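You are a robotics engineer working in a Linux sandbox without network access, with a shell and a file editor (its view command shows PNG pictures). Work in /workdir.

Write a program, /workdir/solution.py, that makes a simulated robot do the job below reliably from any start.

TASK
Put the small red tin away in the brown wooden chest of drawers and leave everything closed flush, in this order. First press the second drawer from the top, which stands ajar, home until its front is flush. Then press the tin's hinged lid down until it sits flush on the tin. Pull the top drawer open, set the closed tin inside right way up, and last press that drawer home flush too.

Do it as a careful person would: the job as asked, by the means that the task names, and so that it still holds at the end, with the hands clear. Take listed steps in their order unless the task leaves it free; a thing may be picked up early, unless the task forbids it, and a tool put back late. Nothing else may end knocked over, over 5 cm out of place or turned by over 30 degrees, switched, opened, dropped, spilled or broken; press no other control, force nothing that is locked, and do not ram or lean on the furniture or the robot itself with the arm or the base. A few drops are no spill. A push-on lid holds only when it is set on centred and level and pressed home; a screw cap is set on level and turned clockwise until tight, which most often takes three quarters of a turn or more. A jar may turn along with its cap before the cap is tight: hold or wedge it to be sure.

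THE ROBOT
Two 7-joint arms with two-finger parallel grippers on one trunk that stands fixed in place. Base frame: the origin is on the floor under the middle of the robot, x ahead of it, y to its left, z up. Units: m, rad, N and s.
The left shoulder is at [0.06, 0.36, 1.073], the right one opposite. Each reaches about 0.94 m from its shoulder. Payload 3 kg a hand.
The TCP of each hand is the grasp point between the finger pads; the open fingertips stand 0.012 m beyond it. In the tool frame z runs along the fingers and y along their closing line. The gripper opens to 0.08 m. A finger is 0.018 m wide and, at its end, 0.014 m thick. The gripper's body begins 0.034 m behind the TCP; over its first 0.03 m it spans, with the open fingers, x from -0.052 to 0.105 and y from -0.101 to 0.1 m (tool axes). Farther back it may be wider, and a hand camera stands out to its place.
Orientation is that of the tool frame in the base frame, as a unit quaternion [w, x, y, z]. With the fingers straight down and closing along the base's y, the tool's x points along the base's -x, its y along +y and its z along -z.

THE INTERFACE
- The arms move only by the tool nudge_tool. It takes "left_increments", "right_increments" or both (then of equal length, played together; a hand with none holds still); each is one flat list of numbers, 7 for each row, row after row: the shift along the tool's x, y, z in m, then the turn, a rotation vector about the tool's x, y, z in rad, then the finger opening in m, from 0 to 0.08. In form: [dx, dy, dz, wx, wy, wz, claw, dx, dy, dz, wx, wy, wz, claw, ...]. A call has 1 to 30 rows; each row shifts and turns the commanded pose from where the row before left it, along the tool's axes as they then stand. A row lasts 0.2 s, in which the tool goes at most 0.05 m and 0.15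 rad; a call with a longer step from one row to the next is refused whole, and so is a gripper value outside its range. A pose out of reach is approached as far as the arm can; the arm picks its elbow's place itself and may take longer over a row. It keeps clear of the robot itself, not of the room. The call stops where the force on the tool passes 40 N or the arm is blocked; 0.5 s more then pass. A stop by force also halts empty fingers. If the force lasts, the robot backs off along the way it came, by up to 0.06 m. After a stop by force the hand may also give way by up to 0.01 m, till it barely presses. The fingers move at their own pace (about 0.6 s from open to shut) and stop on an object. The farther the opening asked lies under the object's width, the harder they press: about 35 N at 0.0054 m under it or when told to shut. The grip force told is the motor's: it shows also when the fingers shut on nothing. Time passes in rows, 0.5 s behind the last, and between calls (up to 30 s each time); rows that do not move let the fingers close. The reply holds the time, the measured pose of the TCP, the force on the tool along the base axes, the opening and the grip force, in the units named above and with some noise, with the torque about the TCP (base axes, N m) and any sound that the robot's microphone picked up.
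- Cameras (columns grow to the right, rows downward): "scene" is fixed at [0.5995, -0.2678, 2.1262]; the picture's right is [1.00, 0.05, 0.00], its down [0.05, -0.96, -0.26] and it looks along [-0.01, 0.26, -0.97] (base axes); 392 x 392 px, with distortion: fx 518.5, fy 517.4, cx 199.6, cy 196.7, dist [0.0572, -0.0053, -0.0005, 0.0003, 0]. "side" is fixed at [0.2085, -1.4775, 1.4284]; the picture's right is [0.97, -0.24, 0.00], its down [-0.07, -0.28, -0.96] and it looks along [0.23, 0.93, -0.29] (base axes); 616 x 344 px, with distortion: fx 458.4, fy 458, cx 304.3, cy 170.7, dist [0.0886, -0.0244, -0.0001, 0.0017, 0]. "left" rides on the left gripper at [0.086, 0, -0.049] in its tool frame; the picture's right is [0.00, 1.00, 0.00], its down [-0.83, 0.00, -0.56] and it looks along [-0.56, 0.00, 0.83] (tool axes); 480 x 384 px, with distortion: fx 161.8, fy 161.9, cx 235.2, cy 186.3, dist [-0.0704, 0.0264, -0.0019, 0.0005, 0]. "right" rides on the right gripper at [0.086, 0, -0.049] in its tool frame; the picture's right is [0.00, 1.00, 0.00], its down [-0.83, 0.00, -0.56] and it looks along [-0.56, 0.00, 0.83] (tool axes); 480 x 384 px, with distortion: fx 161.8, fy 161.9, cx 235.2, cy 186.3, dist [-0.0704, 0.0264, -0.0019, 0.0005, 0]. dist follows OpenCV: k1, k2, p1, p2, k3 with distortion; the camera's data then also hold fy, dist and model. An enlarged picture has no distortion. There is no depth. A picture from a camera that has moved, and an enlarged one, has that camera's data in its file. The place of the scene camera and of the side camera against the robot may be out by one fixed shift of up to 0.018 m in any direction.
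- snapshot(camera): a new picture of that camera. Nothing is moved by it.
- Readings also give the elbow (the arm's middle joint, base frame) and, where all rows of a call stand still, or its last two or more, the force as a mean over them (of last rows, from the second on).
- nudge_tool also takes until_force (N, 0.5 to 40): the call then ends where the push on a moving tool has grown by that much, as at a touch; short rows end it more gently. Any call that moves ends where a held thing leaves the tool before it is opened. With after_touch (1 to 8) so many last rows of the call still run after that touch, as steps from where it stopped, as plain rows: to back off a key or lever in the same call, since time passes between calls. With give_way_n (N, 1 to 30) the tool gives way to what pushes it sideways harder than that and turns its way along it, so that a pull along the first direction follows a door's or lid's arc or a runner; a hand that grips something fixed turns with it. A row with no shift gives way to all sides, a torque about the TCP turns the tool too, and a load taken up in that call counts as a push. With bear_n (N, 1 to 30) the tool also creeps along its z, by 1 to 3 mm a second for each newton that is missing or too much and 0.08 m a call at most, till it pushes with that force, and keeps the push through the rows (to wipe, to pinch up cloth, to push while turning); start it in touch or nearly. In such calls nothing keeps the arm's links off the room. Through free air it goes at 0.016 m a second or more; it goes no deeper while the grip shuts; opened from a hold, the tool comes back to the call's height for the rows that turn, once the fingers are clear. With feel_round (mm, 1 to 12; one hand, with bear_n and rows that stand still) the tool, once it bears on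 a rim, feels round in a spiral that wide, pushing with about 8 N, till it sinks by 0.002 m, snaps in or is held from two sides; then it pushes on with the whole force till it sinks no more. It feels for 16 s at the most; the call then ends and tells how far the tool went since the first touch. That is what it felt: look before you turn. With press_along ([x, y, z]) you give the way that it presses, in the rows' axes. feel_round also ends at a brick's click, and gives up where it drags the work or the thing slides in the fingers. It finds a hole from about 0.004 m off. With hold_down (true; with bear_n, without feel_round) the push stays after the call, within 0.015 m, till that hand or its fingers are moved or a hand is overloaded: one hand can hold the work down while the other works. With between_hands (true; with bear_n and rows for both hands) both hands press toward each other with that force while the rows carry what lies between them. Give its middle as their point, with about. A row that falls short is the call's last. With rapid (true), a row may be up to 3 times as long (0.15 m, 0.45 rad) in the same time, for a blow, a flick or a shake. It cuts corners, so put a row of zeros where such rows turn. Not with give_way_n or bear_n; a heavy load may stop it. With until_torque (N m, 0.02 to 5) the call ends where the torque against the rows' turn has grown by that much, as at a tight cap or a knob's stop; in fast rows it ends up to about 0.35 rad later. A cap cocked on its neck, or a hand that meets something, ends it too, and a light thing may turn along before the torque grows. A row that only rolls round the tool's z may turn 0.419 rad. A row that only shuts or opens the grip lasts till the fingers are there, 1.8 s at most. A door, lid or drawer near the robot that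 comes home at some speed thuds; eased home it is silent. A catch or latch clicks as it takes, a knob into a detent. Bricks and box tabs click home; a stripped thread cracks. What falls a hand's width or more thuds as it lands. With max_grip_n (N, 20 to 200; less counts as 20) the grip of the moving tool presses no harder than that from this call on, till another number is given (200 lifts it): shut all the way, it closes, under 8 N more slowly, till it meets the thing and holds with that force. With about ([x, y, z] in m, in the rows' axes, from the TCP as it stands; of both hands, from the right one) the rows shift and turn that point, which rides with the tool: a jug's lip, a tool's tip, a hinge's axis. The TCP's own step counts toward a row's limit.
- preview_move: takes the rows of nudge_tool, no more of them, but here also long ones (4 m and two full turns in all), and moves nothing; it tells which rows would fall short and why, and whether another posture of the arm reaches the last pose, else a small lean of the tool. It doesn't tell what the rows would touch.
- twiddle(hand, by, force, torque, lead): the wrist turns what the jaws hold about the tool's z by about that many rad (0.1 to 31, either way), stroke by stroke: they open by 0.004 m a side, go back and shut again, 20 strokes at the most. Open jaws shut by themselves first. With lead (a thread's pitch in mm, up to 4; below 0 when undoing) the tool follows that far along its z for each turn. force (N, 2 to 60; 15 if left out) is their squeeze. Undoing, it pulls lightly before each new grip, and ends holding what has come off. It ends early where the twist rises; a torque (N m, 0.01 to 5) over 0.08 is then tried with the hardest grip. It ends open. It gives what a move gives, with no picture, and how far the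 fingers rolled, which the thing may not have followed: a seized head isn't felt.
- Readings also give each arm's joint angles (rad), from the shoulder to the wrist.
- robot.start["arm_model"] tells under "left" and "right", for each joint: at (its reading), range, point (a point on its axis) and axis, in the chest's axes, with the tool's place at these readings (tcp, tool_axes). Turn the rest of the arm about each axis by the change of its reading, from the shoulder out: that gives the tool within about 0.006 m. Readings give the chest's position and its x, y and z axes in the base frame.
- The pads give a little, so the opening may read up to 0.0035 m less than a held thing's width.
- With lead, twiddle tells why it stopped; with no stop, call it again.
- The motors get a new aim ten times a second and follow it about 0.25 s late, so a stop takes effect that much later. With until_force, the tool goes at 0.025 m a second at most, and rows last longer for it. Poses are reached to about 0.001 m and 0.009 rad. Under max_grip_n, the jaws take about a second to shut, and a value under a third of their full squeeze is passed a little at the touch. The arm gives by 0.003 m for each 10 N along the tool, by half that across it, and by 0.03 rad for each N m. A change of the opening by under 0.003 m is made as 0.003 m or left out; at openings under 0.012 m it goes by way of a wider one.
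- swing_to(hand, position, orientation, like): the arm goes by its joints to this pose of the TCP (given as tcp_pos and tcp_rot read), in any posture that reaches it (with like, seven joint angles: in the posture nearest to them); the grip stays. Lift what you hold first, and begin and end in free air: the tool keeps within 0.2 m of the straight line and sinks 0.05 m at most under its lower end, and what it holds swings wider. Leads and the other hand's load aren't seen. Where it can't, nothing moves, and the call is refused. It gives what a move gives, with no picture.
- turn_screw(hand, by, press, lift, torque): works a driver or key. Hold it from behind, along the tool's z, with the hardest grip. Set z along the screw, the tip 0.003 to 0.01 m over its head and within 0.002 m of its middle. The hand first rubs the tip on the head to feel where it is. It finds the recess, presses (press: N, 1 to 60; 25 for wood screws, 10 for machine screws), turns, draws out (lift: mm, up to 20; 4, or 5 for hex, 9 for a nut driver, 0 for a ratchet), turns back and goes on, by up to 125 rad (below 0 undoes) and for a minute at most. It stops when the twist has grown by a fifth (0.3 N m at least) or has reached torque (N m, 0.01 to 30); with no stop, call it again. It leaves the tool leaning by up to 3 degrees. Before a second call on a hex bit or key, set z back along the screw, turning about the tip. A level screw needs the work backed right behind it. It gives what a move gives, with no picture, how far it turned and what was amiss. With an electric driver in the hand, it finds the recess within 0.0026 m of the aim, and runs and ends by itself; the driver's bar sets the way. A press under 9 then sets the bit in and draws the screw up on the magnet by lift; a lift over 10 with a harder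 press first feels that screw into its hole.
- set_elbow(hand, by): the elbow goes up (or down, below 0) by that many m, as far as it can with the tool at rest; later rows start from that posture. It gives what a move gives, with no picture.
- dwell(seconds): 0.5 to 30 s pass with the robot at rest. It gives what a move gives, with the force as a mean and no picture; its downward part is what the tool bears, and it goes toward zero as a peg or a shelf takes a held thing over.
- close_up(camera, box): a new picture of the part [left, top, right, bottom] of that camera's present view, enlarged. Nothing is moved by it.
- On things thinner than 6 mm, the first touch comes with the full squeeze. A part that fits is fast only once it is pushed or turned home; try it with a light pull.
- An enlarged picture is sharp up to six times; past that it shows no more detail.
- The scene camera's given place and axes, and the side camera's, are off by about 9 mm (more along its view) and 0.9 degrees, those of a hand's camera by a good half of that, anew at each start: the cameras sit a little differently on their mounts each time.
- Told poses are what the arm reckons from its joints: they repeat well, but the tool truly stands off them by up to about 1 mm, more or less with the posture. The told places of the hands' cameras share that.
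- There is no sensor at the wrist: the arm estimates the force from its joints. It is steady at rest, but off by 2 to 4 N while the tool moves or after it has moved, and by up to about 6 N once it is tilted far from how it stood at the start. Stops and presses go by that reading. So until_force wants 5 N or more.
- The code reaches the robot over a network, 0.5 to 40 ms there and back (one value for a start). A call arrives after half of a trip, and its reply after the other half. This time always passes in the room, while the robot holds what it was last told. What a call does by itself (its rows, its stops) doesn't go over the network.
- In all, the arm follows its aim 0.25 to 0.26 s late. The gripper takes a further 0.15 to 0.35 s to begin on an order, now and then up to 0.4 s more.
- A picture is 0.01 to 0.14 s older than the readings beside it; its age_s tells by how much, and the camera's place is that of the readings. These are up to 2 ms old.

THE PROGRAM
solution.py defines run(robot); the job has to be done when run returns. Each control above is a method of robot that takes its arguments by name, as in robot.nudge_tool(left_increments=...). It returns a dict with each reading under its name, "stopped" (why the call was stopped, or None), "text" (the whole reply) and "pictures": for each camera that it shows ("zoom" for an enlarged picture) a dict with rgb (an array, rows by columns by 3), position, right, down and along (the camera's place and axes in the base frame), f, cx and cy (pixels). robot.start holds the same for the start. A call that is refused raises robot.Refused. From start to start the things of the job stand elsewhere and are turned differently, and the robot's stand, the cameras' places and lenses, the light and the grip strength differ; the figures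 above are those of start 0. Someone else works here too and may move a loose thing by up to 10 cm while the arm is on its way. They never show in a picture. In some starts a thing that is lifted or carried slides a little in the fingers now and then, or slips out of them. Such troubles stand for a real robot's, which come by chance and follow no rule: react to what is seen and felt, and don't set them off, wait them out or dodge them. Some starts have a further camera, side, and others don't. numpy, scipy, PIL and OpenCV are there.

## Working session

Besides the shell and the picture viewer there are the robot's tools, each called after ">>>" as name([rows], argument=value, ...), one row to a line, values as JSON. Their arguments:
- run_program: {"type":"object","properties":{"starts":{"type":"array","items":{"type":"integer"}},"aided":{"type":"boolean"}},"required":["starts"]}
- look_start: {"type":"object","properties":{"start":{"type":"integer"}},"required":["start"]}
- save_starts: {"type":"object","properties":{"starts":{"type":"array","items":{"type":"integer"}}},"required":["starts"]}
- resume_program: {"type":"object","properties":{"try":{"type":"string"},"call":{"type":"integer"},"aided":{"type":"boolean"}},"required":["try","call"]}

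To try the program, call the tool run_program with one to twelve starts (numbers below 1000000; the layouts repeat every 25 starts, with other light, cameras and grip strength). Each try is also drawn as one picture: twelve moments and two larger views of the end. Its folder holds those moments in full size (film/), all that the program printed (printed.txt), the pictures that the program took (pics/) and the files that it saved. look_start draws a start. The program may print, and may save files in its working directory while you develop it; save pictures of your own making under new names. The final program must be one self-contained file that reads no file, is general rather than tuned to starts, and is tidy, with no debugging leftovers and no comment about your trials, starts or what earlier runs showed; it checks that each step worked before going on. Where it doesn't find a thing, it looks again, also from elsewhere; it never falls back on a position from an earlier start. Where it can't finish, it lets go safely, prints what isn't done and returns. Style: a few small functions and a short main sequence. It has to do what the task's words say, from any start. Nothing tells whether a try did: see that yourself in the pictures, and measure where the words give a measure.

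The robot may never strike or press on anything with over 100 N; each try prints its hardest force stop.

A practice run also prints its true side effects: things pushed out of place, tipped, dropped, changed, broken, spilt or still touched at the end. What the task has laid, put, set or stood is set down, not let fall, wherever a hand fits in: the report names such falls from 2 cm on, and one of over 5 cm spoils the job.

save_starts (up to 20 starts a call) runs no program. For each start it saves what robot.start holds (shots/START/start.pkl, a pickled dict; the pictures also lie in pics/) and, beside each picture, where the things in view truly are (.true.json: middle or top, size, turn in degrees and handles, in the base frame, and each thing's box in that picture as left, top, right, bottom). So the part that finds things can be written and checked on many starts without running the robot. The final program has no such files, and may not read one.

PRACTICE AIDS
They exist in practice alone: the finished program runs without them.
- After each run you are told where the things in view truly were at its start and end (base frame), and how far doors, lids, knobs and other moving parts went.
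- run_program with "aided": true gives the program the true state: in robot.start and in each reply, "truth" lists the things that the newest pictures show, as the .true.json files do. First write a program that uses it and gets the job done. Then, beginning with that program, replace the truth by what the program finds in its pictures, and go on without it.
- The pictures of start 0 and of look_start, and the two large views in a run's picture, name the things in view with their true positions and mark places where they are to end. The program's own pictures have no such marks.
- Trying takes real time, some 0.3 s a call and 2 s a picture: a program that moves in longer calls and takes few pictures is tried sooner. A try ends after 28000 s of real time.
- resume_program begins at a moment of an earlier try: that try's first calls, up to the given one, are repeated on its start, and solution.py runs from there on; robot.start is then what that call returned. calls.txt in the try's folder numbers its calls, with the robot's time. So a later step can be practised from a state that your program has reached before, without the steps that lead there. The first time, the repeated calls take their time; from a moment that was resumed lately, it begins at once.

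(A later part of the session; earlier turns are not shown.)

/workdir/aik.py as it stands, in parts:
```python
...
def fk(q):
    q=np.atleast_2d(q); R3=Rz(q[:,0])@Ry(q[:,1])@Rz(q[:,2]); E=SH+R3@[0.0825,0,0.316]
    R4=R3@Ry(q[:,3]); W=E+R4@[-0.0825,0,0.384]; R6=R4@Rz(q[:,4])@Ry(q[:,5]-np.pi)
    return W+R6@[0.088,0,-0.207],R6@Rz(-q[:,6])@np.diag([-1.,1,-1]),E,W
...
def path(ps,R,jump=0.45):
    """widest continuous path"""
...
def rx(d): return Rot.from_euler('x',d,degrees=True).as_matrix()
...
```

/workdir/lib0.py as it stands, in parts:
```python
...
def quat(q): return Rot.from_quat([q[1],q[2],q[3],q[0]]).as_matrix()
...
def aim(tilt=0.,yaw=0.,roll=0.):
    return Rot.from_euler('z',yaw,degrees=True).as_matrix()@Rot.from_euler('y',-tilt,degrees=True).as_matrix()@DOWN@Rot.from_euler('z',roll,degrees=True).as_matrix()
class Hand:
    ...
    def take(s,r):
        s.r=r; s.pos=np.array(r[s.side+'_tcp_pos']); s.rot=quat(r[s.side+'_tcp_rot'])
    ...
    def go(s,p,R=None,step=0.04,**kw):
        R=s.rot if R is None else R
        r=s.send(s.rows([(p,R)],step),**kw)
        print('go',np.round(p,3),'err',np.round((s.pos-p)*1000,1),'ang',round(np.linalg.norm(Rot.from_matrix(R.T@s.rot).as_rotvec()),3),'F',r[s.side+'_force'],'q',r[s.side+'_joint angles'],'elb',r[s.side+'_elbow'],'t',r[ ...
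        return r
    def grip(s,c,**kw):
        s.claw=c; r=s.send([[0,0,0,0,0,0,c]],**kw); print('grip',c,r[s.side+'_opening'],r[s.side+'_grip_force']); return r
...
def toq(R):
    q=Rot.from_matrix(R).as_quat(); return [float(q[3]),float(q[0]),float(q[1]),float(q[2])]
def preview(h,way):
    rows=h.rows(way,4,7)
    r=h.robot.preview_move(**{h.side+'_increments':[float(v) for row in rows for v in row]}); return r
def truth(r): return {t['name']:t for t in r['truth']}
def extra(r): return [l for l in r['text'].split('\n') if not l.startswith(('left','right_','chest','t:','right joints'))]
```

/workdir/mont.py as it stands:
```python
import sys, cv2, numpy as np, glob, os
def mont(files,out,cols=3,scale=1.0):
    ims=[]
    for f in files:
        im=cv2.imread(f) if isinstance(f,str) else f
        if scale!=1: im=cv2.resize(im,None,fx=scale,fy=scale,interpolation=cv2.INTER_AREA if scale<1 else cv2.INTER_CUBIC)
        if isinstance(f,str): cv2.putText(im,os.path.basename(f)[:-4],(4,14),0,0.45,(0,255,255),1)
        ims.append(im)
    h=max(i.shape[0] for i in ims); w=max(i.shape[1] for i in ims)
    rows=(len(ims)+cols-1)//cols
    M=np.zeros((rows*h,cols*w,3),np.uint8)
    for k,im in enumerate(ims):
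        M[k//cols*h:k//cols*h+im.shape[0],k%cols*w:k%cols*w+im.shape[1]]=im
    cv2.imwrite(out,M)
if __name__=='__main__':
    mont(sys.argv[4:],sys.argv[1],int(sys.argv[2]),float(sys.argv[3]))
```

```bash
cd /workdir; cat > /tmp/k.py <<'E'
import sys; sys.path.insert(0,'/workdir')
from aik import *
np.set_printoptions(precision=2,suppress=True,linewidth=170)
def chain(pts,R,name):
    ps=[];idx=[0]
    for a,b in zip(pts,pts[1:]):
        a=np.array(a);b=np.array(b); n=int(np.linalg.norm(b-a)/0.02)+1
        ps+= [a+(b-a)*f for f in np.arange(n)/n]; idx.append(len(ps))
    ps.append(np.array(pts[-1])); v,Q=path(ps,R,0.3)
    print(name,round(v,2))
    if v>0:
        for i in idx: 
            _,_,E,W=fk(Q[i]); print('    ',ps[i],Q[i],E[0],W[0])
for xf in (0.59,0.74):
    xk=xf-0.025
    for y in (-0.44,-0.59):
        chain([(xf-0.12,y,1.15),(xf-0.12,y,0.83),(xk,y,0.83),(xk-0.28,y,0.83)],rx(90)@aim(45),f'A knob {xf} {y}')
    chain([(xf-0.14,-0.49,1.15),(xf-0.14,-0.49,0.65),(xf,-0.49,0.65)],rx(90)@aim(45),f'A second {xf}')
    chain([(xf-0.14,-0.1,1.15),(xf-0.14,-0.1,0.66),(xf,-0.1,0.66)],aim(60),f'B second {xf}')
    chain([(xf-0.12,-0.19,1.15),(xf-0.12,-0.19,0.83),(xk,-0.19,0.83),(xk-0.28,-0.19,0.83)],rx(-90)@aim(45),f'C knob {xf}')
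    chain([(xf-0.14,-0.24,1.15),(xf-0.14,-0.24,0.65),(xf,-0.24,0.65)],rx(-90)@aim(45),f'C second {xf}')
    chain([(xf-0.14,-0.24,1.15),(xf-0.14,-0.24,0.65),(xf,-0.24,0.65)],rx(90)@aim(45),f'A second -0.24 {xf}')
E
python3 /tmp/k.py
```

```text
A knob 0.59 -0.44 0.22
     [ 0.47 -0.44  1.15] [ 0.35 -0.78 -0.9   2.74  1.34  0.9  -0.66] [-0.09 -0.49  1.33] [ 0.27 -0.54  1.2 ]
     [ 0.47 -0.44  0.83] [ 1.2  -1.18 -2.11  2.57  1.    0.64 -1.31] [ 0.01 -0.67  1.15] [ 0.31 -0.57  0.91]
     [ 0.56 -0.44  0.83] [ 1.47 -1.23 -2.09  2.33  1.15  0.63 -1.31] [ 0.1  -0.68  1.14] [ 0.4  -0.57  0.91]
     [ 0.28 -0.44  0.83] [ 1.24 -0.6  -2.6   2.82  0.95  1.21 -1.56] [ 0.02 -0.6   1.29] [ 0.14 -0.59  0.92]
A knob 0.59 -0.59 0.55
     [ 0.47 -0.59  1.15] [ 0.34 -0.37 -1.23  2.4   1.25  1.42 -0.66] [ 0.   -0.46  1.38] [ 0.27 -0.69  1.2 ]
     [ 0.47 -0.59  0.83] [ 1.22 -1.06 -2.23  2.27  0.82  0.98 -1.06] [ 0.02 -0.66  1.18] [ 0.29 -0.71  0.91]
     [ 0.56 -0.59  0.83] [ 1.5  -1.08 -2.28  2.06  0.99  0.98 -1.06] [ 0.1  -0.67  1.17] [ 0.39 -0.71  0.91]
     [ 0.28 -0.59  0.83] [ 0.77 -0.91 -2.31  2.49  0.49  1.19 -1.06] [-0.1  -0.6   1.22] [ 0.11 -0.71  0.91]
A second 0.59 0.29
     [ 0.45 -0.49  1.15] [ 1.55  0.5  -2.49  2.67  1.66  1.92 -0.71] [ 0.11 -0.27  1.38] [ 0.26 -0.59  1.21]
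     [ 0.45 -0.49  0.65] [-0.05  1.4  -0.61  2.1   2.11  2.24 -1.51] [ 0.38 -0.42  1.06] [ 0.3  -0.63  0.74]
     [ 0.59 -0.49  0.65] [ 0.05  1.42 -0.61  1.84  2.37  2.07 -1.21] [ 0.38 -0.39  1.05] [ 0.42 -0.61  0.73]
B second 0.59 0.12
     [ 0.45 -0.1   1.15] [ 2.5   0.86 -2.08  2.24 -2.67 -0.42 -2.85] [-0.07 -0.17  1.31] [ 0.31 -0.07  1.33]
     [ 0.45 -0.1   0.66] [ 1.87  1.32 -0.82  2.18 -2.25  0.34 -2.4 ] [ 0.02 -0.04  1.1 ] [ 0.3  -0.04  0.82]
     [ 0.59 -0.1   0.66] [ 1.5   1.39 -0.86  1.83 -2.47  0.3  -2.4 ] [ 0.14 -0.04  1.08] [ 0.44 -0.04  0.82]
C knob 0.59 0.41
     [ 0.47 -0.19  1.15] [-0.1  -0.42  0.9   2.55 -1.33  1.34  0.68] [-0.02 -0.29  1.38] [ 0.28 -0.09  1.21]
     [ 0.47 -0.19  0.83] [-1.13 -1.16  2.14  2.42 -0.78  0.79  1.08] [-0.01 -0.05  1.16] [ 0.29 -0.07  0.91]
     [ 0.56 -0.19  0.83] [-1.4  -1.21  2.13  2.2  -0.92  0.76  1.08] [ 0.08 -0.04  1.14] [ 0.39 -0.07  0.91]
     [ 0.28 -0.19  0.83] [-0.95 -0.74  2.43  2.63 -0.69  1.2   1.28] [-0.05 -0.12  1.26] [ 0.12 -0.06  0.91]
C second 0.59 0.27
     [ 0.45 -0.24  1.15] [-1.36  0.63  2.32  2.7  -1.75  2.06  0.68] [ 0.15 -0.49  1.36] [ 0.26 -0.14  1.21]
     [ 0.45 -0.24  0.65] [-0.03  1.43  0.63  2.13 -2.19  2.29  1.48] [ 0.38 -0.32  1.05] [ 0.3  -0.1   0.74]
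     [ 0.59 -0.24  0.65] [-0.11  1.44  0.64  1.86 -2.44  2.1   1.18] [ 0.39 -0.35  1.05] [ 0.42 -0.12  0.73]
A second -0.24 0.59 0.22
     [ 0.45 -0.24  1.15] [-1.99  1.21  2.17  2.74  2.53  0.12 -1.86] [ 0.01 -0.64  1.23] [ 0.32 -0.4   1.23]
     [ 0.45 -0.24  0.65] [-0.86  1.31  0.41  2.29  1.78  1.23 -2.05] [ 0.3  -0.58  1.08] [ 0.33 -0.42  0.73]
     [ 0.59 -0.24  0.65] [-0.2   1.16  0.1   2.02  2.2   1.52 -1.66] [ 0.38 -0.42  1.12] [ 0.45 -0.39  0.74]
A knob 0.74 -0.44 0.44
     [ 0.62 -0.44  1.15] [ 1.28  0.32 -1.82  2.35  1.95  1.59 -0.66] [ 0.16 -0.31  1.38] [ 0.42 -0.54  1.2 ]
     [ 0.62 -0.44  0.83] [ 0.17  0.85 -0.64  2.21  2.18  1.87 -1.16] [ 0.35 -0.36  1.23] [ 0.45 -0.56  0.91]
     [ 0.71 -0.44  0.83] [ 0.03  0.9  -0.46  1.91  2.18  1.66 -1.06] [ 0.35 -0.39  1.21] [ 0.54 -0.56  0.91]
     [ 0.43 -0.44  0.83] [ 0.05  0.74 -0.73  2.6   1.83  2.04 -1.51] [ 0.32 -0.4   1.26] [ 0.28 -0.58  0.92]
A knob 0.74 -0.59 0.66
     [ 0.62 -0.59  1.15] [ 0.36  0.41 -1.23  2.07  1.86  1.84 -0.61] [ 0.23 -0.38  1.35] [ 0.42 -0.69  1.2 ]
     [ 0.62 -0.59  0.83] [-0.34  0.89 -0.43  1.89  1.86  1.81 -1.11] [ 0.32 -0.49  1.21] [ 0.45 -0.71  0.91]
     [ 0.71 -0.59  0.83] [-0.34  1.02 -0.36  1.6   1.95  1.69 -0.96] [ 0.34 -0.49  1.17] [ 0.53 -0.7   0.9 ]
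     [ 0.43 -0.59  0.83] [-0.06  1.07 -0.94  2.27  1.82  2.34 -1.36] [ 0.36 -0.45  1.18] [ 0.28 -0.72  0.92]
A second 0.74 0.3
     [ 0.6  -0.49  1.15] [ 1.08  0.32 -1.76  2.33  1.88  1.69 -0.66] [ 0.17 -0.32  1.38] [ 0.4  -0.59  1.2 ]
     [ 0.6  -0.49  0.65] [-0.56  1.22 -0.05  1.76  1.79  1.58 -1.41] [ 0.33 -0.54  1.1 ] [ 0.44 -0.63  0.74]
     [ 0.74 -0.49  0.65] [-0.33  1.43 -0.17  1.29  2.03  1.53 -1.11] [ 0.36 -0.48  1.04] [ 0.57 -0.61  0.73]
B second 0.74 0.18
     [ 0.6  -0.1   1.15] [-1.24 -0.66  1.45  1.87 -2.6  -0.36 -3.  ] [ 0.08 -0.16  1.33] [ 0.46 -0.09  1.33]
     [ 0.6  -0.1   0.66] [-1.84 -1.22  2.44  1.86 -2.41  0.43 -2.7 ] [ 0.2  -0.07  1.12] [ 0.46 -0.06  0.83]
     [ 0.74 -0.1   0.66] [-2.25 -1.34  2.52  1.34 -2.37  0.28 -3.  ] [ 0.3  -0.14  1.08] [ 0.6  -0.09  0.84]
C knob 0.74 0.63
     [ 0.62 -0.19  1.15] [-0.71  0.36  1.46  2.2  -1.89  1.76  0.63] [ 0.21 -0.38  1.36] [ 0.42 -0.09  1.2 ]
     [ 0.62 -0.19  0.83] [ 0.09  0.89  0.58  2.04 -2.01  1.87  1.13] [ 0.34 -0.29  1.22] [ 0.45 -0.07  0.91]
     [ 0.71 -0.19  0.83] [ 0.28  0.94  0.31  1.74 -1.97  1.63  1.03] [ 0.34 -0.25  1.2 ] [ 0.54 -0.08  0.91]
     [ 0.43 -0.19  0.83] [ 0.02  0.92  0.86  2.41 -1.77  2.2   1.43] [ 0.34 -0.29  1.22] [ 0.28 -0.05  0.92]
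C second 0.74 0.32
     [ 0.6  -0.24  1.15] [-1.24  0.23  1.87  2.34 -1.83  1.59  0.68] [ 0.15 -0.38  1.39] [ 0.41 -0.14  1.21]
     [ 0.6  -0.24  0.65] [ 0.62  1.22 -0.03  1.78 -1.74  1.52  1.43] [ 0.33 -0.17  1.1 ] [ 0.44 -0.1   0.74]
     [ 0.74 -0.24  0.65] [ 0.34  1.41  0.13  1.3  -2.    1.51  1.13] [ 0.36 -0.24  1.04] [ 0.57 -0.12  0.73]
A second -0.24 0.74 0.43
     [ 0.6  -0.24  1.15] [-1.61  0.94  1.89  2.36  2.16  0.24 -1.51] [ 0.13 -0.6   1.28] [ 0.45 -0.38  1.24]
     [ 0.6  -0.24  0.65] [-0.11  1.16  0.03  2.    2.26  1.56 -1.61] [ 0.38 -0.39  1.12] [ 0.46 -0.39  0.74]
     [ 0.74 -0.24  0.65] [-0.05  1.3   0.02  1.53  2.29  1.35 -1.36] [ 0.39 -0.37  1.08] [ 0.58 -0.37  0.74]
```

```bash
cd /workdir; cat > body.py <<'E'
def run(robot):
    T=truth(robot.start)
    h=Hand(robot,'right'); q0=robot.start['right_joint angles']
    k2=np.array(T['chest second drawer']['handles'][1]); k1=np.array(T['chest top drawer']['handles'][1])
    def swing(p,R,like):
        try:
            r=robot.swing_to(hand='right',position=[float(v) for v in p],orientation=toq(R),like=like); h.take(r)
            print('swing',np.round(p,3),r['right_joint angles'],r['t'],extra(r))
        except robot.Refused as e: print('refused',e); raise
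    s=1 if k1[1]<-0.33 else -1
    like=[0,0.3,-0.8*s,2.3,1.8*s,1.7,-0.7*s]
    R=rx(70*s)@aim(50)
    P=np.array([k2[0]-0.04,k2[1]+0.15*s if s>0 else k2[1]+0.06,0.63])
    h.grip(0)
    swing((P[0],P[1],1.17),R,like)
    print(preview(h,[(P,R),(P+(0.15,0,0),R)])['text'])
    h.go(P+(0,0,0.2),R)
    r=h.go(h.pos+(0.17,0,0),step=0.01,until_force=8)
    h.go(P+(0,0,0.2),R); h.go(P,R)
    r=h.go(h.pos+(0.1,0,0),step=0.01,until_force=5)
    h.go(h.pos+(0.06,0,0),step=0.01)
    for i in range(14):
        r=h.go(h.pos+(0.003,0,0),step=0.003); print(extra(r))
        if r['right_force'][0]<-28: break
    h.go(P,R); h.grip(0.08)
    h.go((P[0],P[1],1.17),R)
    R=rx(90*s)@aim(45)
    swing((k1[0]-0.1,k1[1],1.17),R,like)
    print(preview(h,[(k1-(0.1,0,0),R),(k1,R),(k1-(0.27,0,0),R)])['text'])
    h.go(k1-(0.1,0,0),R); robot.snapshot(camera='right'); h.go(k1-(0.04,0,0),R); robot.snapshot(camera='right')
    h.go(k1,R,step=0.01); robot.snapshot(camera='right'); robot.snapshot(camera='side'); h.grip(0); robot.snapshot(camera='right')
    for d in (0.005,0.01,0.02,0.1,0.2,0.26):
        r=h.go(k1-(d,0,0),R,step=0.015); print(r['right_opening'],extra(r))
    robot.snapshot(camera='side')
    h.grip(0.08); h.go(h.pos+(-0.03,-0.03*s,0)); h.go((h.pos[0],h.pos[1],1.17))
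    swing((k1[0]-0.1,k1[1]+0.3,1.2),aim(0),q0)
    robot.snapshot(camera='right');robot.snapshot(camera='scene')
E
sed -i "s/,r\['stopped'\],list(r\['pictures'\]))/,(r['stopped'] or '')[:60])/; s/,'elb',r\[s.side+'_elbow'\]//; s/'q',r\[s.side+'_joint angles'\]/'q',np.round(r[s.side+'_joint angles'],1)/" lib0.py
cat lib0.py body.py > solution.py
```

```text
(no output)
```

>>> run_program(starts=[4,8], aided=true)

```text
start 4: the program ran to its end; ended at 61 s after 47 calls; force stops 0; side effects: none; picture: runs/005_start4/film.png
truly, at the start (base frame, m): chest second drawer middle [0.655, -0.16, 0.604], slid to 0.08 (shut 0.0, open 0.308); key tin lid middle [0.64, -0.378, 1.037], turned to 90.0 degrees (shut 0.0, open 100.0); chest top drawer middle [0.735, -0.16, 0.804], slid to 0.0 (shut 0.0, open 0.308); key tin middle [0.672, -0.374, 0.993], turned 97.0 degrees; door key middle [0.659, -0.376, 0.984], turned 97.0 degrees; door key middle [0.685, -0.373, 0.984], turned 97.0 degrees; motocross helmet middle [0.771, 0.346, 1.103], turned -128.0 degrees; letter middle [0.71, -0.02, 0.981], turned 12.0 degrees
truly, at the end (base frame, m): chest second drawer middle [0.735, -0.16, 0.604], slid to 0.0 (shut 0.0, open 0.308); key tin lid middle [0.64, -0.378, 1.037], turned to 90.0 degrees (shut 0.0, open 100.0); chest top drawer middle [0.477, -0.16, 0.804], slid to 0.2578 (shut 0.0, open 0.308); key tin middle [0.672, -0.374, 0.993], turned 97.0 degrees; chest top drawer top [0.542, -0.16, 0.754], turned -90.0 degrees; door key middle [0.659, -0.376, 0.984], turned 97.0 degrees; door key middle [0.685, -0.373, 0.984], turned 97.0 degrees; motocross helmet middle [0.771, 0.346, 1.103], turned -128.0 degrees; letter middle [0.71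, -0.02, 0.981], turned 12.0 degrees
truly, parts that move: chest second drawer slides from 0 (shut) to 308 (open) mm: 80 at the start, -0 to 80 on the way, 0 at the end; key tin lid turns from 0 (shut) to 100 (open) degrees: 90 at the start, 90 to 90 on the way, 90 at the end; chest top drawer slides from 0 (shut) to 308 (open) mm: 0 at the start, 0 to 257.8 on the way, 257.8 at the end; chest third drawer slides from 0 (shut) to 308 (open) mm: 0 at the start, 0 to 0 on the way, 0 at the end
0.003 F [-23.5, -1.1, 7.0] q [-0.5  1.1 -0.   2.   2.   1.3 -1.8] t 27.6 
[]
go [ 0.57  -0.441  0.63 ] err [ 0.  -0.1  0. ] ang 0.003 F [-21.7, -1.0, 8.3] q [-0.5  1.1 -0.   2.   2.   1.3 -1.8] t 28.5 
[]
go [ 0.573 -0.441  0.63 ] err [-0.5  0.   0.2] ang 0.003 F [-23.0, -0.9, 6.3] q [-0.5  1.1 -0.   2.   2.   1.3 -1.8] t 29.5 
[]
go [ 0.576 -0.441  0.63 ] err [ 0.4  0.1 -0.2] ang 0.0 F [-24.4, -0.9, 5.8] q [-0.5  1.1 -0.   2.   2.   1.3 -1.8] t 30.4 
[]
go [ 0.579 -0.441  0.63 ] err [-3.  -0.1  0. ] ang 0.0 F [-31.4, -0.4, 8.7] q [-0.5  1.1 -0.   2.   2.   1.3 -1.8] t 31.4 
[]
go [ 0.443 -0.44   0.63 ] err [12.4  0.6  0.2] ang 0.006 F [0.7, -2.2, 0.5] q [-0.6  1.1 -0.1  2.3  1.9  1.5 -2. ] t 32.7 
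grip 0.08 0.0796 0.0
go [ 0.443 -0.44   1.17 ] err [-0.6  1.9  0. ] ang 0.009 F [1.1, -0.4, 0.6] q [-0.5 -0.7 -0.1  2.8  1.5  1.2 -0.7] t 37.8 
swing [ 0.463 -0.59   1.17 ] [-0.475, -0.168, -0.506, 2.384, 1.388, 1.672, -0.665] 39.4 []
every row is in reach
go [ 0.463 -0.59   0.83 ] err [1.2 0.1 1.1] ang 0.011 F [0.1, -1.2, 1.9] q [-0.6  0.7 -0.4  2.2  1.5  1.9 -1.4] t 41.8 
go [ 0.523 -0.59   0.83 ] err [ 0.6 -0.3 -0.5] ang 0.006 F [-0.1, 0.0, 0.5] q [-0.5  0.8 -0.4  2.1  1.6  1.8 -1.3] t 42.8 
go [ 0.563 -0.59   0.83 ] err [-0.7  0.3 -0.2] ang 0.004 F [0.3, 0.2, 0.2] q [-0.5  0.8 -0.3  2.   1.7  1.8 -1.2] t 44.2 
grip 0 0.0277 30.4
go [ 0.558 -0.59   0.83 ] err [4.2 0.2 0.2] ang 0.004 F [10.7, -2.1, 0.4] q [-0.5  0.8 -0.3  2.   1.7  1.8 -1.2] t 46.4 
0.0277 []
go [ 0.553 -0.59   0.83 ] err [ 3.9  0.4 -0.1] ang 0.012 F [23.6, -3.6, 0.6] q [-0.5  0.8 -0.3  2.   1.7  1.8 -1.2] t 47.1 
0.0277 []
go [ 0.543 -0.59   0.83 ] err [-0.7  0.6  0. ] ang 0.006 F [24.4, -1.5, 0.6] q [-0.5  0.8 -0.3  2.1  1.7  1.8 -1.2] t 47.9 
0.0277 []
go [ 0.463 -0.59   0.83 ] err [0.6 0.6 0. ] ang 0.007 F [24.7, -2.1, 1.7] q [-0.6  0.7 -0.4  2.2  1.5  1.9 -1.4] t 49.6 
0.0277 []
go [ 0.363 -0.59   0.83 ] err [-0.1  0.6  0.2] ang 0.005 F [22.8, 0.9, -0.4] q [-0.6  0.7 -0.5  2.3  1.3  1.9 -1.5] t 51.6 
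0.0277 []
go [ 0.303 -0.59   0.83 ] err [ 0.7  0.6 -0.1] ang 0.01 F [24.6, 0.1, 0.6] q [-0.7  0.7 -0.6  2.4  1.2  2.  -1.6] t 52.9 
0.0277 []
grip 0.08 0.0796 0.1
go [ 0.274 -0.619  0.83 ] err [-8.  -1.8  0.5] ang 0.01 F [3.0, -0.2, 1.2] q [-0.8  0.8 -0.6  2.3  1.1  2.  -1.6] t 55.9 
go [ 0.266 -0.621  1.17 ] err [-0.5 -0.2 -0.3] ang 0.003 F [1.7, -0.3, 0.0] q [-0.6 -0.4 -0.8  2.5  1.   1.9 -0.7] t 58.2 
swing [ 0.463 -0.29   1.2  ] [-0.433, -0.55, 0.473, 2.211, 0.244, 1.431, -0.054] 61.1 []

start 8: the program ran to its end; ended at 59 s after 47 calls; force stops 0; side effects: none; picture: runs/005_start8/film.png
truly, at the start (base frame, m): chest second drawer middle [0.655, 0.24, 0.604], slid to 0.08 (shut 0.0, open 0.308); key tin lid middle [0.743, 0.04, 1.037], turned to 90.0 degrees (shut 0.0, open 100.0); chest top drawer middle [0.735, 0.24, 0.804], slid to 0.0 (shut 0.0, open 0.308); key tin middle [0.761, 0.066, 0.993], turned 145.0 degrees; letter middle [0.71, 0.38, 0.981], turned 12.0 degrees
truly, at the end (base frame, m): chest second drawer middle [0.735, 0.24, 0.604], slid to 0.0 (shut 0.0, open 0.308); key tin lid middle [0.743, 0.04, 1.037], turned to 90.0 degrees (shut 0.0, open 100.0); chest top drawer middle [0.474, 0.24, 0.804], slid to 0.2608 (shut 0.0, open 0.308); key tin middle [0.761, 0.066, 0.993], turned 145.0 degrees; chest top drawer top [0.539, 0.24, 0.754], turned -90.0 degrees; door key middle [0.754, 0.055, 0.984], turned 145.0 degrees; door key middle [0.769, 0.076, 0.984], turned 145.0 degrees; letter middle [0.71, 0.38, 0.981], turned 12.0 degrees
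truly, parts that move: chest second drawer slides from 0 (shut) to 308 (open) mm: 80 at the start, -0 to 80 on the way, 0 at the end; key tin lid turns from 0 (shut) to 100 (open) degrees: 90 at the start, 90 to 90 on the way, 90 at the end; chest top drawer slides from 0 (shut) to 308 (open) mm: 0 at the start, 0 to 260.8 on the way, 260.8 at the end
.2 -0.1] ang 0.0 F [-27.4, -5.9, 8.6] q [ 0.6  1.2  0.2  1.8 -1.8  1.5  1.6] t 26.6 
[]
go [ 0.569 -0.129  0.63 ] err [0.1 0.2 0.3] ang 0.0 F [-26.6, -6.3, 8.4] q [ 0.6  1.2  0.2  1.8 -1.8  1.5  1.6] t 27.6 
[]
go [ 0.572 -0.129  0.63 ] err [ 0.3 -0.2 -0.1] ang 0.003 F [-25.8, -6.6, 9.3] q [ 0.6  1.2  0.2  1.7 -1.8  1.5  1.6] t 28.5 
[]
go [ 0.575 -0.129  0.63 ] err [-0.2 -0.1 -0.1] ang 0.0 F [-26.6, -5.4, 9.4] q [ 0.6  1.2  0.2  1.7 -1.8  1.4  1.6] t 29.4 
[]
go [ 0.578 -0.129  0.63 ] err [-1.9  0.2  0.2] ang 0.0 F [-32.3, -8.4, 11.7] q [ 0.6  1.2  0.2  1.7 -1.8  1.4  1.6] t 30.3 
[]
go [ 0.443 -0.13   0.63 ] err [12.4 -0.6  0. ] ang 0.011 F [1.2, -0.1, 1.9] q [ 0.7  1.1  0.3  2.  -1.7  1.6  1.8] t 31.6 
grip 0.08 0.0798 0.0
go [ 0.443 -0.13   1.17 ] err [-0.5  2.5  0.7] ang 0.004 F [-0.2, 0.5, -0.8] q [ 0.5 -0.4  0.4  2.5 -1.2  1.4  0.8] t 36.6 
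swing [ 0.463 -0.19   1.17 ] [0.586, -0.312, 0.297, 2.541, -1.45, 1.58, 0.663] 37.6 []
every row is in reach
go [ 0.463 -0.19   0.83 ] err [ 1.   0.4 -1. ] ang 0.006 F [0.6, 1.2, 1.6] q [ 0.6  0.6  0.3  2.4 -1.6  1.7  1.4] t 39.9 
go [ 0.523 -0.19   0.83 ] err [-0.2 -0.1  1.1] ang 0.002 F [0.7, 1.6, 0.2] q [ 0.6  0.7  0.2  2.2 -1.6  1.7  1.3] t 40.8 
go [ 0.563 -0.19   0.83 ] err [0.4 1.  0.1] ang 0.006 F [1.2, 1.4, -0.1] q [ 0.6  0.7  0.2  2.2 -1.7  1.6  1.3] t 42.4 
grip 0 0.0275 39.8
go [ 0.558 -0.19   0.83 ] err [ 3.6  0.6 -0.1] ang 0.005 F [12.8, 5.3, 0.1] q [ 0.6  0.7  0.2  2.2 -1.7  1.6  1.3] t 44.9 
0.0275 []
go [ 0.553 -0.19   0.83 ] err [-0.9  0.7 -0.1] ang 0.006 F [12.4, 4.5, 1.0] q [ 0.6  0.7  0.2  2.2 -1.7  1.7  1.3] t 45.6 
0.0275 []
go [ 0.543 -0.19   0.83 ] err [ 0.2  0.5 -0.2] ang 0.004 F [11.8, 4.3, -1.4] q [ 0.6  0.7  0.2  2.2 -1.7  1.7  1.3] t 46.3 
0.0275 []
go [ 0.463 -0.19   0.83 ] err [-0.2  0.6  0.1] ang 0.013 F [12.2, 4.8, -0.5] q [ 0.6  0.6  0.3  2.4 -1.5  1.7  1.4] t 48.0 
0.0275 []
go [ 0.363 -0.19   0.83 ] err [0.9 0.6 0.1] ang 0.007 F [12.6, 5.5, 1.4] q [ 0.7  0.6  0.4  2.5 -1.3  1.8  1.6] t 49.9 
0.0275 []
go [ 0.303 -0.19   0.83 ] err [-0.7  0.4  0. ] ang 0.001 F [12.0, 8.3, -1.7] q [ 0.8  0.6  0.5  2.5 -1.2  1.8  1.6] t 51.4 
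0.0275 []
grip 0.08 0.0796 0.1
go [ 0.272 -0.16   0.83 ] err [-2.8 -2.8  0.1] ang 0.022 F [2.3, 0.1, 0.5] q [ 0.8  0.7  0.5  2.5 -1.1  1.9  1.6] t 54.3 
go [ 0.269 -0.162  1.17 ] err [-0.7  0.2  0.8] ang 0.004 F [2.4, 0.4, -1.3] q [ 0.8 -0.5  0.6  2.7 -1.   1.9  0.6] t 56.6 
swing [0.463 0.11  1.2  ] [0.745, 0.195, 0.131, 1.487, -0.021, 1.464, 0.88] 59.2 []
```

```bash
cd /workdir; for s in 4 8; do grep -v -e "^\[\]" runs/005_start$s/printed.txt | cut -c1-200 | head -12; done;  P=runs/005_start4/pics; python3 mont.py v/m.png 4 0.75 $(ls $P/*.png | grep -v 000_) $(ls runs/005_start8/pics/*.png | grep -v 000_)
```

```text
grip 0 0.0 21.0
swing [ 0.443 -0.44   1.17 ] [-0.531, -0.73, -0.094, 2.796, 1.459, 1.175, -0.723] 4.4 []
every row is in reach
go [ 0.443 -0.44   0.83 ] err [-0.6 -0.6 -0.3] ang 0.001 F [3.5, 0.9, 0.7] q [-0.5  0.4 -0.2  2.7  1.8  1.4 -1.8] t 6.8 
go [ 0.612 -0.441  0.83 ] err [-36.5  -0.4   0.4] ang 0.005 F [0.4, -1.8, 1.3] q [-0.4  0.5 -0.   2.4  2.   1.3 -1.6] t 13.1 stopped in row 15 (right hand): the force on the tool change
go [ 0.443 -0.44   0.83 ] err [ 0.1 -0.3 -0.4] ang 0.006 F [2.1, -1.6, 0.8] q [-0.5  0.4 -0.2  2.7  1.8  1.4 -1.8] t 14.4 
go [ 0.443 -0.44   0.63 ] err [-0.5 -0.5  0.6] ang 0.005 F [1.7, -0.7, 1.2] q [-0.6  1.1 -0.1  2.3  1.9  1.5 -2. ] t 16.0 
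go [ 0.542 -0.44   0.631] err [-46.7  -0.1  -0.8] ang 0.005 F [-2.4, -2.7, 2.6] q [-0.5  1.1 -0.1  2.2  1.9  1.4 -1.9] t 19.0 stopped in row 7 (right hand): the force on the tool changed
go [ 0.556 -0.441  0.63 ] err [-9.7 -0.2 -0.1] ang 0.007 F [-22.7, -1.1, 8.8] q [-0.5  1.1 -0.   2.1  2.   1.4 -1.8] t 21.0 
go [ 0.549 -0.441  0.63 ] err [-0.2  0.2  0. ] ang 0.002 F [-23.5, -1.3, 9.2] q [-0.5  1.1 -0.   2.1  2.   1.4 -1.8] t 21.9 
go [ 0.552 -0.441  0.63 ] err [ 0.3 -0.1 -0.1] ang 0.0 F [-22.6, 0.1, 8.9] q [-0.5  1.1 -0.   2.1  2.   1.4 -1.8] t 22.9 
go [ 0.555 -0.441  0.63 ] err [ 0.  -0.1  0.1] ang 0.004 F [-23.9, -0.3, 8.4] q [-0.5  1.1 -0.   2.   2.   1.4 -1.8] t 23.8 
grip 0 0.0 31.7
swing [ 0.443 -0.13   1.17 ] [0.517, -0.367, 0.428, 2.475, -1.248, 1.382, 0.81] 4.0 []
every row is in reach
go [ 0.443 -0.13   0.83 ] err [ 0.8 -1.1 -0.6] ang 0.01 F [0.0, 0.9, -0.8] q [ 0.5  0.6  0.4  2.4 -1.6  1.6  1.6] t 6.3 
go [ 0.614 -0.131  0.829] err [-38.   -0.3   0.8] ang 0.004 F [0.1, 0.6, -0.3] q [ 0.5  0.7  0.3  2.1 -1.7  1.4  1.4] t 12.6 stopped in row 15 (right hand): the force on the tool change
go [ 0.443 -0.13   0.83 ] err [ 0.  -0.4 -0.6] ang 0.003 F [2.1, 1.1, 0.9] q [ 0.6  0.5  0.4  2.4 -1.6  1.6  1.6] t 13.9 
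go [ 0.443 -0.13   0.63 ] err [ 0.2  1.  -0.5] ang 0.006 F [2.0, -1.0, 1.0] q [ 0.7  1.1  0.3  2.  -1.7  1.6  1.8] t 15.4 
go [ 0.543 -0.129  0.63 ] err [-47.3  -0.5   0.4] ang 0.008 F [-1.6, -0.5, 3.1] q [ 0.6  1.2  0.2  1.9 -1.8  1.5  1.7] t 18.3 stopped in row 7 (right hand): the force on the tool changed
go [ 0.556 -0.13   0.63 ] err [-10.4   0.   -0.3] ang 0.009 F [-25.6, -5.2, 11.7] q [ 0.6  1.2  0.2  1.8 -1.8  1.5  1.6] t 20.2 
go [ 0.548 -0.13   0.63 ] err [-0.1  0.3  0.2] ang 0.003 F [-25.7, -5.5, 11.9] q [ 0.6  1.2  0.2  1.8 -1.8  1.5  1.6] t 21.1 
go [ 0.551 -0.129  0.63 ] err [ 0.   0.  -0.1] ang 0.002 F [-26.5, -6.3, 11.6] q [ 0.6  1.2  0.2  1.8 -1.8  1.5  1.6] t 22.1 
go [ 0.554 -0.129  0.63 ] err [-0.2 -0.1  0. ] ang 0.0 F [-27.2, -7.6, 12.5] q [ 0.6  1.2  0.2  1.8 -1.8  1.5  1.6] t 23.0 
```

View /workdir/v/m.png

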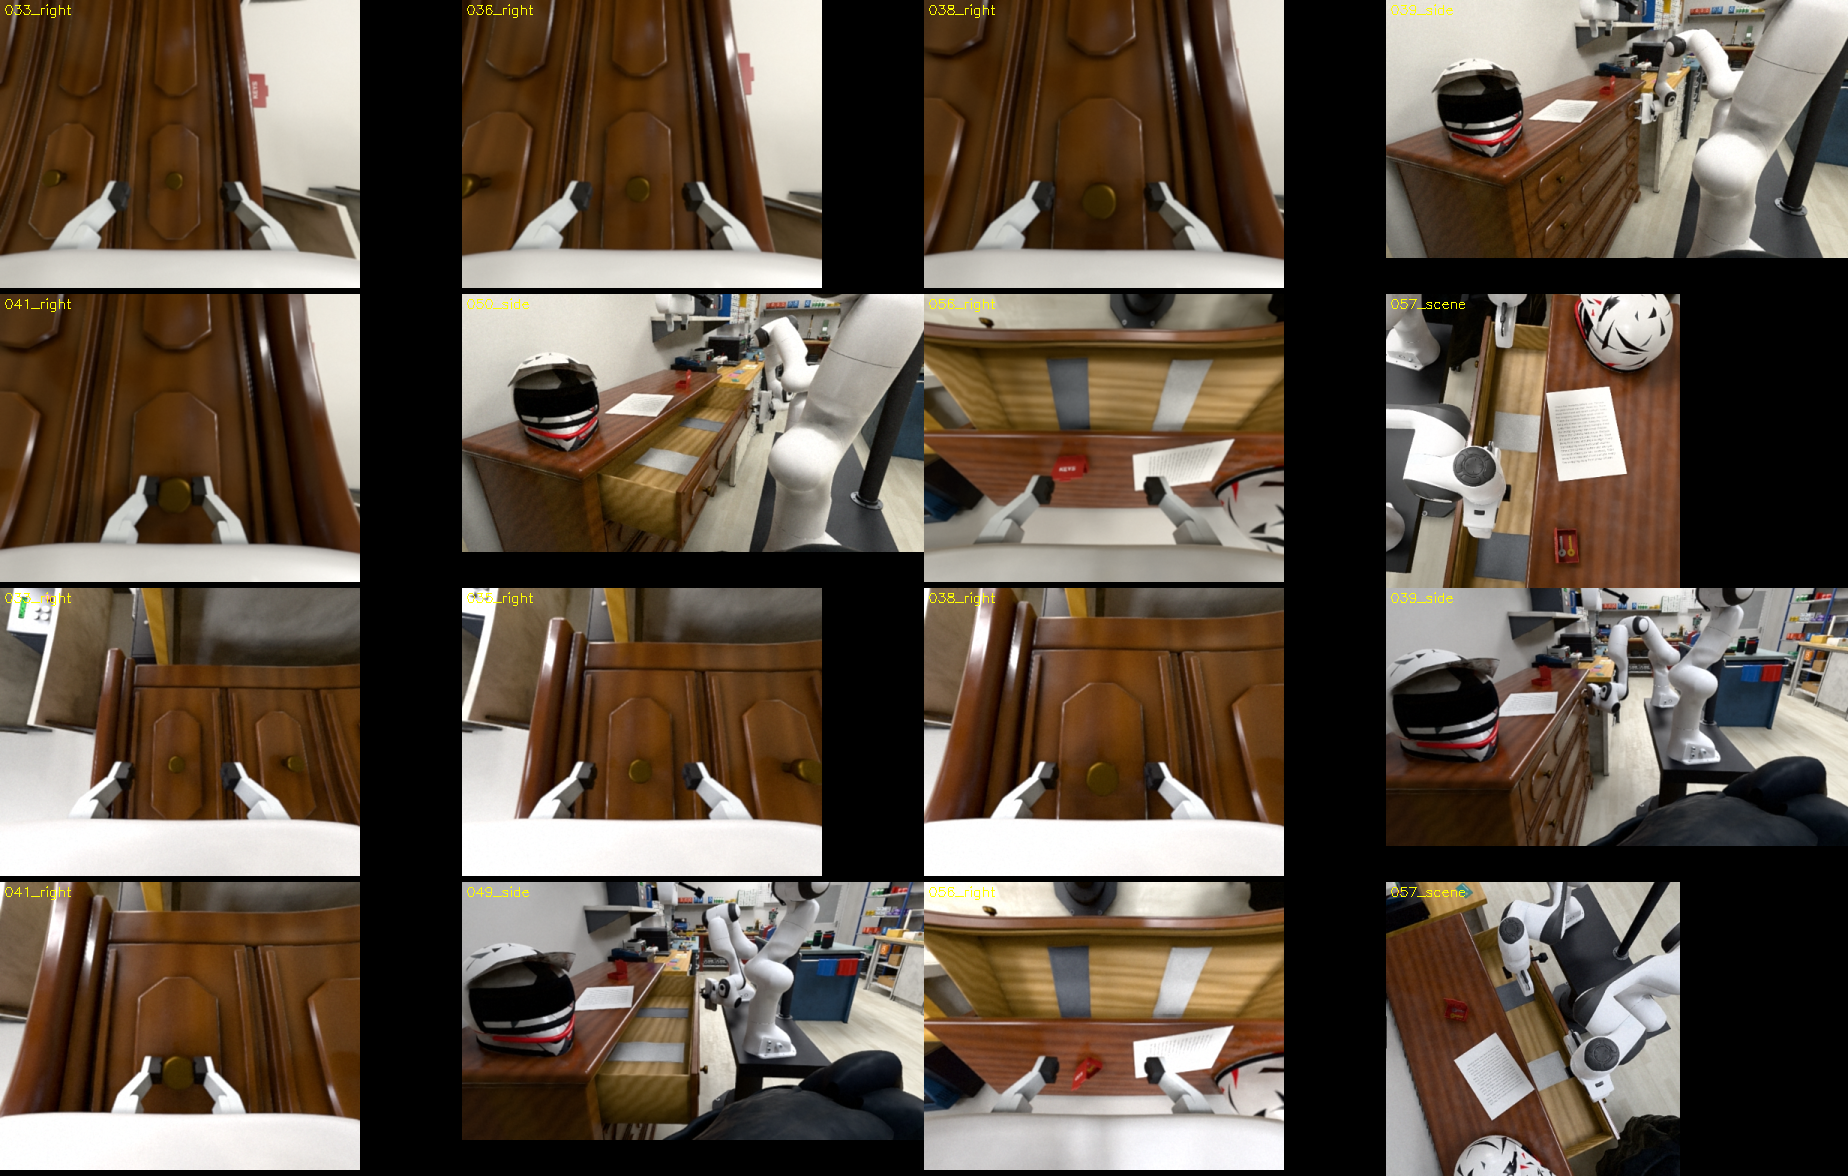

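```bash
cd /workdir; cat > dev.py <<'E'
import pickle, json, glob, numpy as np, cv2
from lib0 import quat
IDS=list(range(27))+[33,58,83]
def load(i):
    s=pickle.load(open(f'/workdir/shots/{i}/start.pkl','rb')); th={}
    for f in glob.glob(f'/workdir/shots/{i}/pics/*.true.json'):
        for t in json.load(open(f))['things']: th[t['name']]=t
    return s,th
def project(p,X):
    d=np.asarray(X,float)-p['position']; z=d@p['along']; x=d@p['right']/z; y=d@p['down']/z
    k1,k2,p1,p2,_=p['dist']; r=x*x+y*y; g=1+k1*r+k2*r*r
    return np.stack([p['cx']+p['f']*(x*g+2*p1*x*y+p2*(r+2*x*x)),p['cy']+p['fy']*(y*g+p1*(r+2*y*y)+2*p2*x*y)],-1)
E
cat > /tmp/c.py <<'E'
import sys; sys.path.insert(0,'/workdir')
from dev import *
from mont import mont
np.set_printoptions(precision=2,suppress=True,linewidth=170)
ims=[]
for i in IDS:
    s,th=load(i); p=s['pictures']['right']; im=p['rgb'].astype(float)
    grey=np.median(im[372:382,170:310].reshape(-1,3),0)
    w=im/grey*grey.mean(); hsv=cv2.cvtColor((w/255).astype(np.float32),cv2.COLOR_RGB2HSV); H=(hsv[...,0]+180)%360-180
    def at(X):
        u=project(p,X).round().astype(int); return H[u[...,1],u[...,0]],hsv[u[...,1],u[...,0],1],hsv[u[...,1],u[...,0],2]
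    c=np.array(th['key tin lid']['centre']); a=np.array(th['key tin lid']['axis'])
    t=at(c+np.outer(np.linspace(-.02,.02,9),a))
    cc=np.array(th['chest top drawer']['centre']); g=np.stack(np.meshgrid(np.linspace(-.12,.0,8),np.linspace(-.55,-.33,10),[0.176]),-1).reshape(-1,3)+cc
    wd=at(g)
    if i%2==0: print(i,'grey',grey,'tin',np.median(t,1),'wood',np.percentile(wd[0],[3,50,97]),np.percentile(wd[1],[3,50,97]))
    if i in(0,3,4,5,8,12,17,22): ims.append(np.ascontiguousarray(p['rgb'][225:295,130:345,::-1]))
mont(ims,'v/m.png',4,1.6)
E
python3 /tmp/c.py
```

```text
0 grey [181. 176. 167.] tin [7.5  0.92 0.45] wood [22.28 24.99 27.25] [0.66 0.78 0.88]
2 grey [172. 173. 162.] tin [5.15 0.84 0.51] wood [22.1  24.2  26.63] [0.65 0.74 0.86]
4 grey [180. 177. 168.] tin [2.42 0.31 0.66] wood [21.38 24.35 26.11] [0.62 0.78 0.87]
6 grey [180. 173. 160.] tin [7.25 0.86 0.5 ] wood [25.09 27.04 28.84] [0.76 0.84 0.95]
8 grey [235. 234. 238.] tin [4.47 0.82 0.68] wood [19.47 22.67 25.03] [0.66 0.76 0.86]
10 grey [173. 166. 149.] tin [8.69 0.93 0.46] wood [25.28 27.5  29.28] [0.72 0.87 0.94]
12 grey [162. 169. 168.] tin [4.78 0.86 0.56] wood [20.87 24.03 25.76] [0.65 0.78 0.87]
14 grey [173. 168. 157.] tin [5.09 0.84 0.58] wood [21.93 24.45 26.62] [0.65 0.76 0.88]
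16 grey [161. 162. 163.] tin [1.09 0.29 0.68] wood [19.39 23.44 25.23] [0.65 0.8  0.88]
18 grey [192. 192. 184.] tin [4.98 0.67 0.58] wood [22.33 24.71 26.03] [0.68 0.77 0.87]
20 grey [179. 175. 165.] tin [13.95  0.7   0.44] wood [21.84 25.04 26.9 ] [0.67 0.78 0.88]
22 grey [170. 169. 169.] tin [4.13 0.86 0.54] wood [20.81 23.13 25.25] [0.62 0.75 0.87]
24 grey [183. 183. 175.] tin [8.68 0.6  0.54] wood [19.37 23.81 27.08] [0.56 0.71 0.83]
26 grey [213. 208. 202.] tin [6.31 0.87 0.57] wood [20.48 23.94 26.58] [0.62 0.71 0.85]
58 grey [173. 177. 172.] tin [5.78 0.87 0.49] wood [21.55 25.17 27.12] [0.69 0.85 0.95]
```

View /workdir/v/m.png

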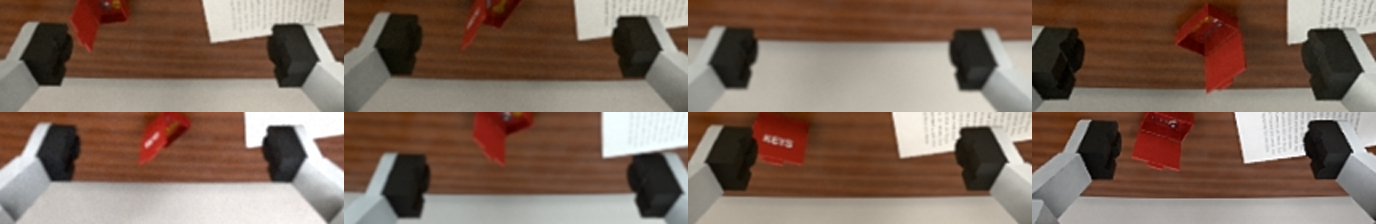

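```bash
cd /workdir; cat > /tmp/p.py <<'E'
import sys; sys.path.insert(0,'/workdir')
from dev import *
from mont import mont
from scipy import ndimage
np.set_printoptions(precision=2,suppress=True,linewidth=170)
def ray(p,uv):
    K=np.array([[p['f'],0,p['cx']],[0,p['fy'],p['cy']],[0,0,1]]); x,y=cv2.undistortPoints(np.float64([[uv]]),K,p['dist'])[0,0]
    return p['along']+x*p['right']+y*p['down']
def pads(p):
    im=p['rgb'].astype(np.float32); grey=np.median(im[372:382,170:310].reshape(-1,3),0); w=cv2.GaussianBlur(im/grey,(0,0),0.7)
    m=(w.max(2)<0.4)&(w[...,0]-w[...,2]<0.12); m=ndimage.binary_opening(m,np.ones((3,3))); lab,n=ndimage.label(m); out=[]
    for u0 in (158,314):
        win=lab[245:280,u0-15:u0+15]; k=np.bincount(win[win>0]).argmax(); v,u=np.nonzero(lab==k); out.append((u.mean(),v.mean(),len(u)))
    return np.array(out)
rows=[]
for i in IDS:
  s,th=load(i)
  for side in ('right','left'):
    p=s['pictures'][side]; o=pads(p); R=quat(s[side+'_tcp_rot']); cam=R.T@(p['position']-s[side+'_tcp_pos'])
    if abs(o[0,2]/o[1,2]-1)>0.2: print('bad',i,side,o[:,2]); continue
    a,b=[R.T@ray(p,q[:2]) for q in o]; d=0.09/np.linalg.norm(a-b); mid=d*(a+b)/2
    rows.append(np.r_[i,side=='right',o[:,2].mean()*(d/0.092)**2,cam*1000,mid*1000,(mid+cam)*1000,np.degrees((o[1,1]-o[0,1])/(o[1,0]-o[0,0]))])
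rows=np.array(rows); print(rows[:10]); print(len(rows),'mean',rows.mean(0)); print('std',rows.std(0)); print(np.corrcoef(rows[:,3],rows[:,6])[0,1],np.corrcoef(rows[:,4],rows[:,7])[0,1])
ims=[]
for i in (0,8,24):
  s,th=load(i); c=np.array(th['chest top drawer']['centre'])
  g=np.stack(np.meshgrid(np.arange(-0.35,0.4,0.003),np.arange(-0.85,0.85,0.003),[0.176],indexing='ij'),-1)[:,:,0]+c
  for cam in ('right','scene'):
    u=project(s['pictures'][cam],g).astype(np.float32); im=cv2.remap(np.ascontiguousarray(s['pictures'][cam]['rgb'][...,::-1]),u[...,0],u[...,1],1)
    for x in (-0.215,0.275): cv2.line(im,(0,round((x+.35)/.003)),(60,round((x+.35)/.003)),(0,255,0),1)
    for y in (-0.62,0.62): cv2.line(im,(round((y+.85)/.003),0),(round((y+.85)/.003),40),(0,255,0),1)
    ims.append(im)
mont(ims,'v/m.png',2,1)
E
python3 /tmp/p.py
```

```text
bad 0 left [1179. 4018.]
bad 1 left [1549. 4096.]
bad 2 left [1141. 5181.]
bad 3 left [ 767. 3282.]
bad 4 left [ 903. 2278.]
bad 5 left [ 836. 3520.]
bad 6 left [ 759. 2442.]
bad 7 left [ 904. 1576.]
bad 8 left [ 825. 2294.]
bad 9 left [1039. 1853.]
bad 10 left [ 794. 2461.]
bad 11 left [ 769. 2481.]
bad 12 left [ 800. 3143.]
bad 14 left [ 774. 2737.]
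bad 15 left [ 913. 2086.]
bad 16 left [ 942. 3260.]
bad 17 left [ 941. 3323.]
bad 19 left [1423. 4747.]
bad 20 left [ 656. 3107.]
bad 21 left [ 933. 2162.]
bad 22 left [ 651. 2964.]
bad 24 left [ 962. 3041.]
bad 25 left [ 819. 3207.]
bad 26 left [ 879. 3639.]
[[  0.     1.   867.62  86.1    1.4  -49.2  -87.51   0.27  52.87  -1.41   1.67   3.67   0.15]
 [  1.     1.   829.03  84.4   -0.1  -49.1  -87.52   0.72  47.63  -3.12   0.62  -1.47  -0.43]
 [  2.     1.   892.64  87.5    0.7  -48.8  -87.43   2.84  45.97   0.07   3.54  -2.83  -0.33]
 [  3.     1.   801.24  87.6    0.6  -49.2  -86.99   1.59  56.45   0.61   2.19   7.25   0.35]
 [  4.     1.   830.74  84.8    1.3  -49.1  -91.52  -1.5   53.44  -6.72  -0.2    4.34   0.42]
 [  5.     1.   926.23  86.3   -1.3  -49.   -79.34  -3.13  44.55   6.96  -4.43  -4.45  -0.07]
 [  6.     1.   819.01  87.4   -0.33 -48.7  -85.59  -6.69  56.44   1.82  -7.02   7.74   0.09]
 [  7.     1.   832.76  85.3   -0.8  -48.9  -86.04   2.06  56.31  -0.74   1.26   7.41  -0.38]
 [  8.     1.   828.94  84.9   -0.9  -48.9  -91.11   1.    60.89  -6.21   0.1   11.99   0.2 ]
 [  9.     1.   880.68  85.8   -0.8  -48.3  -72.24   2.48  41.84  13.56   1.68  -6.46  -0.88]]
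36 mean [ 20.92   0.83 877.83  85.91  -0.06 -49.07 -85.98   0.5   51.69  -0.07   0.44   2.62  -0.08]
std [19.83  0.37 49.92  1.06  0.89  0.32  4.19  3.34  5.18  4.32  3.53  5.1   0.35]
-0.002968057799882102 0.08990185019632053
```

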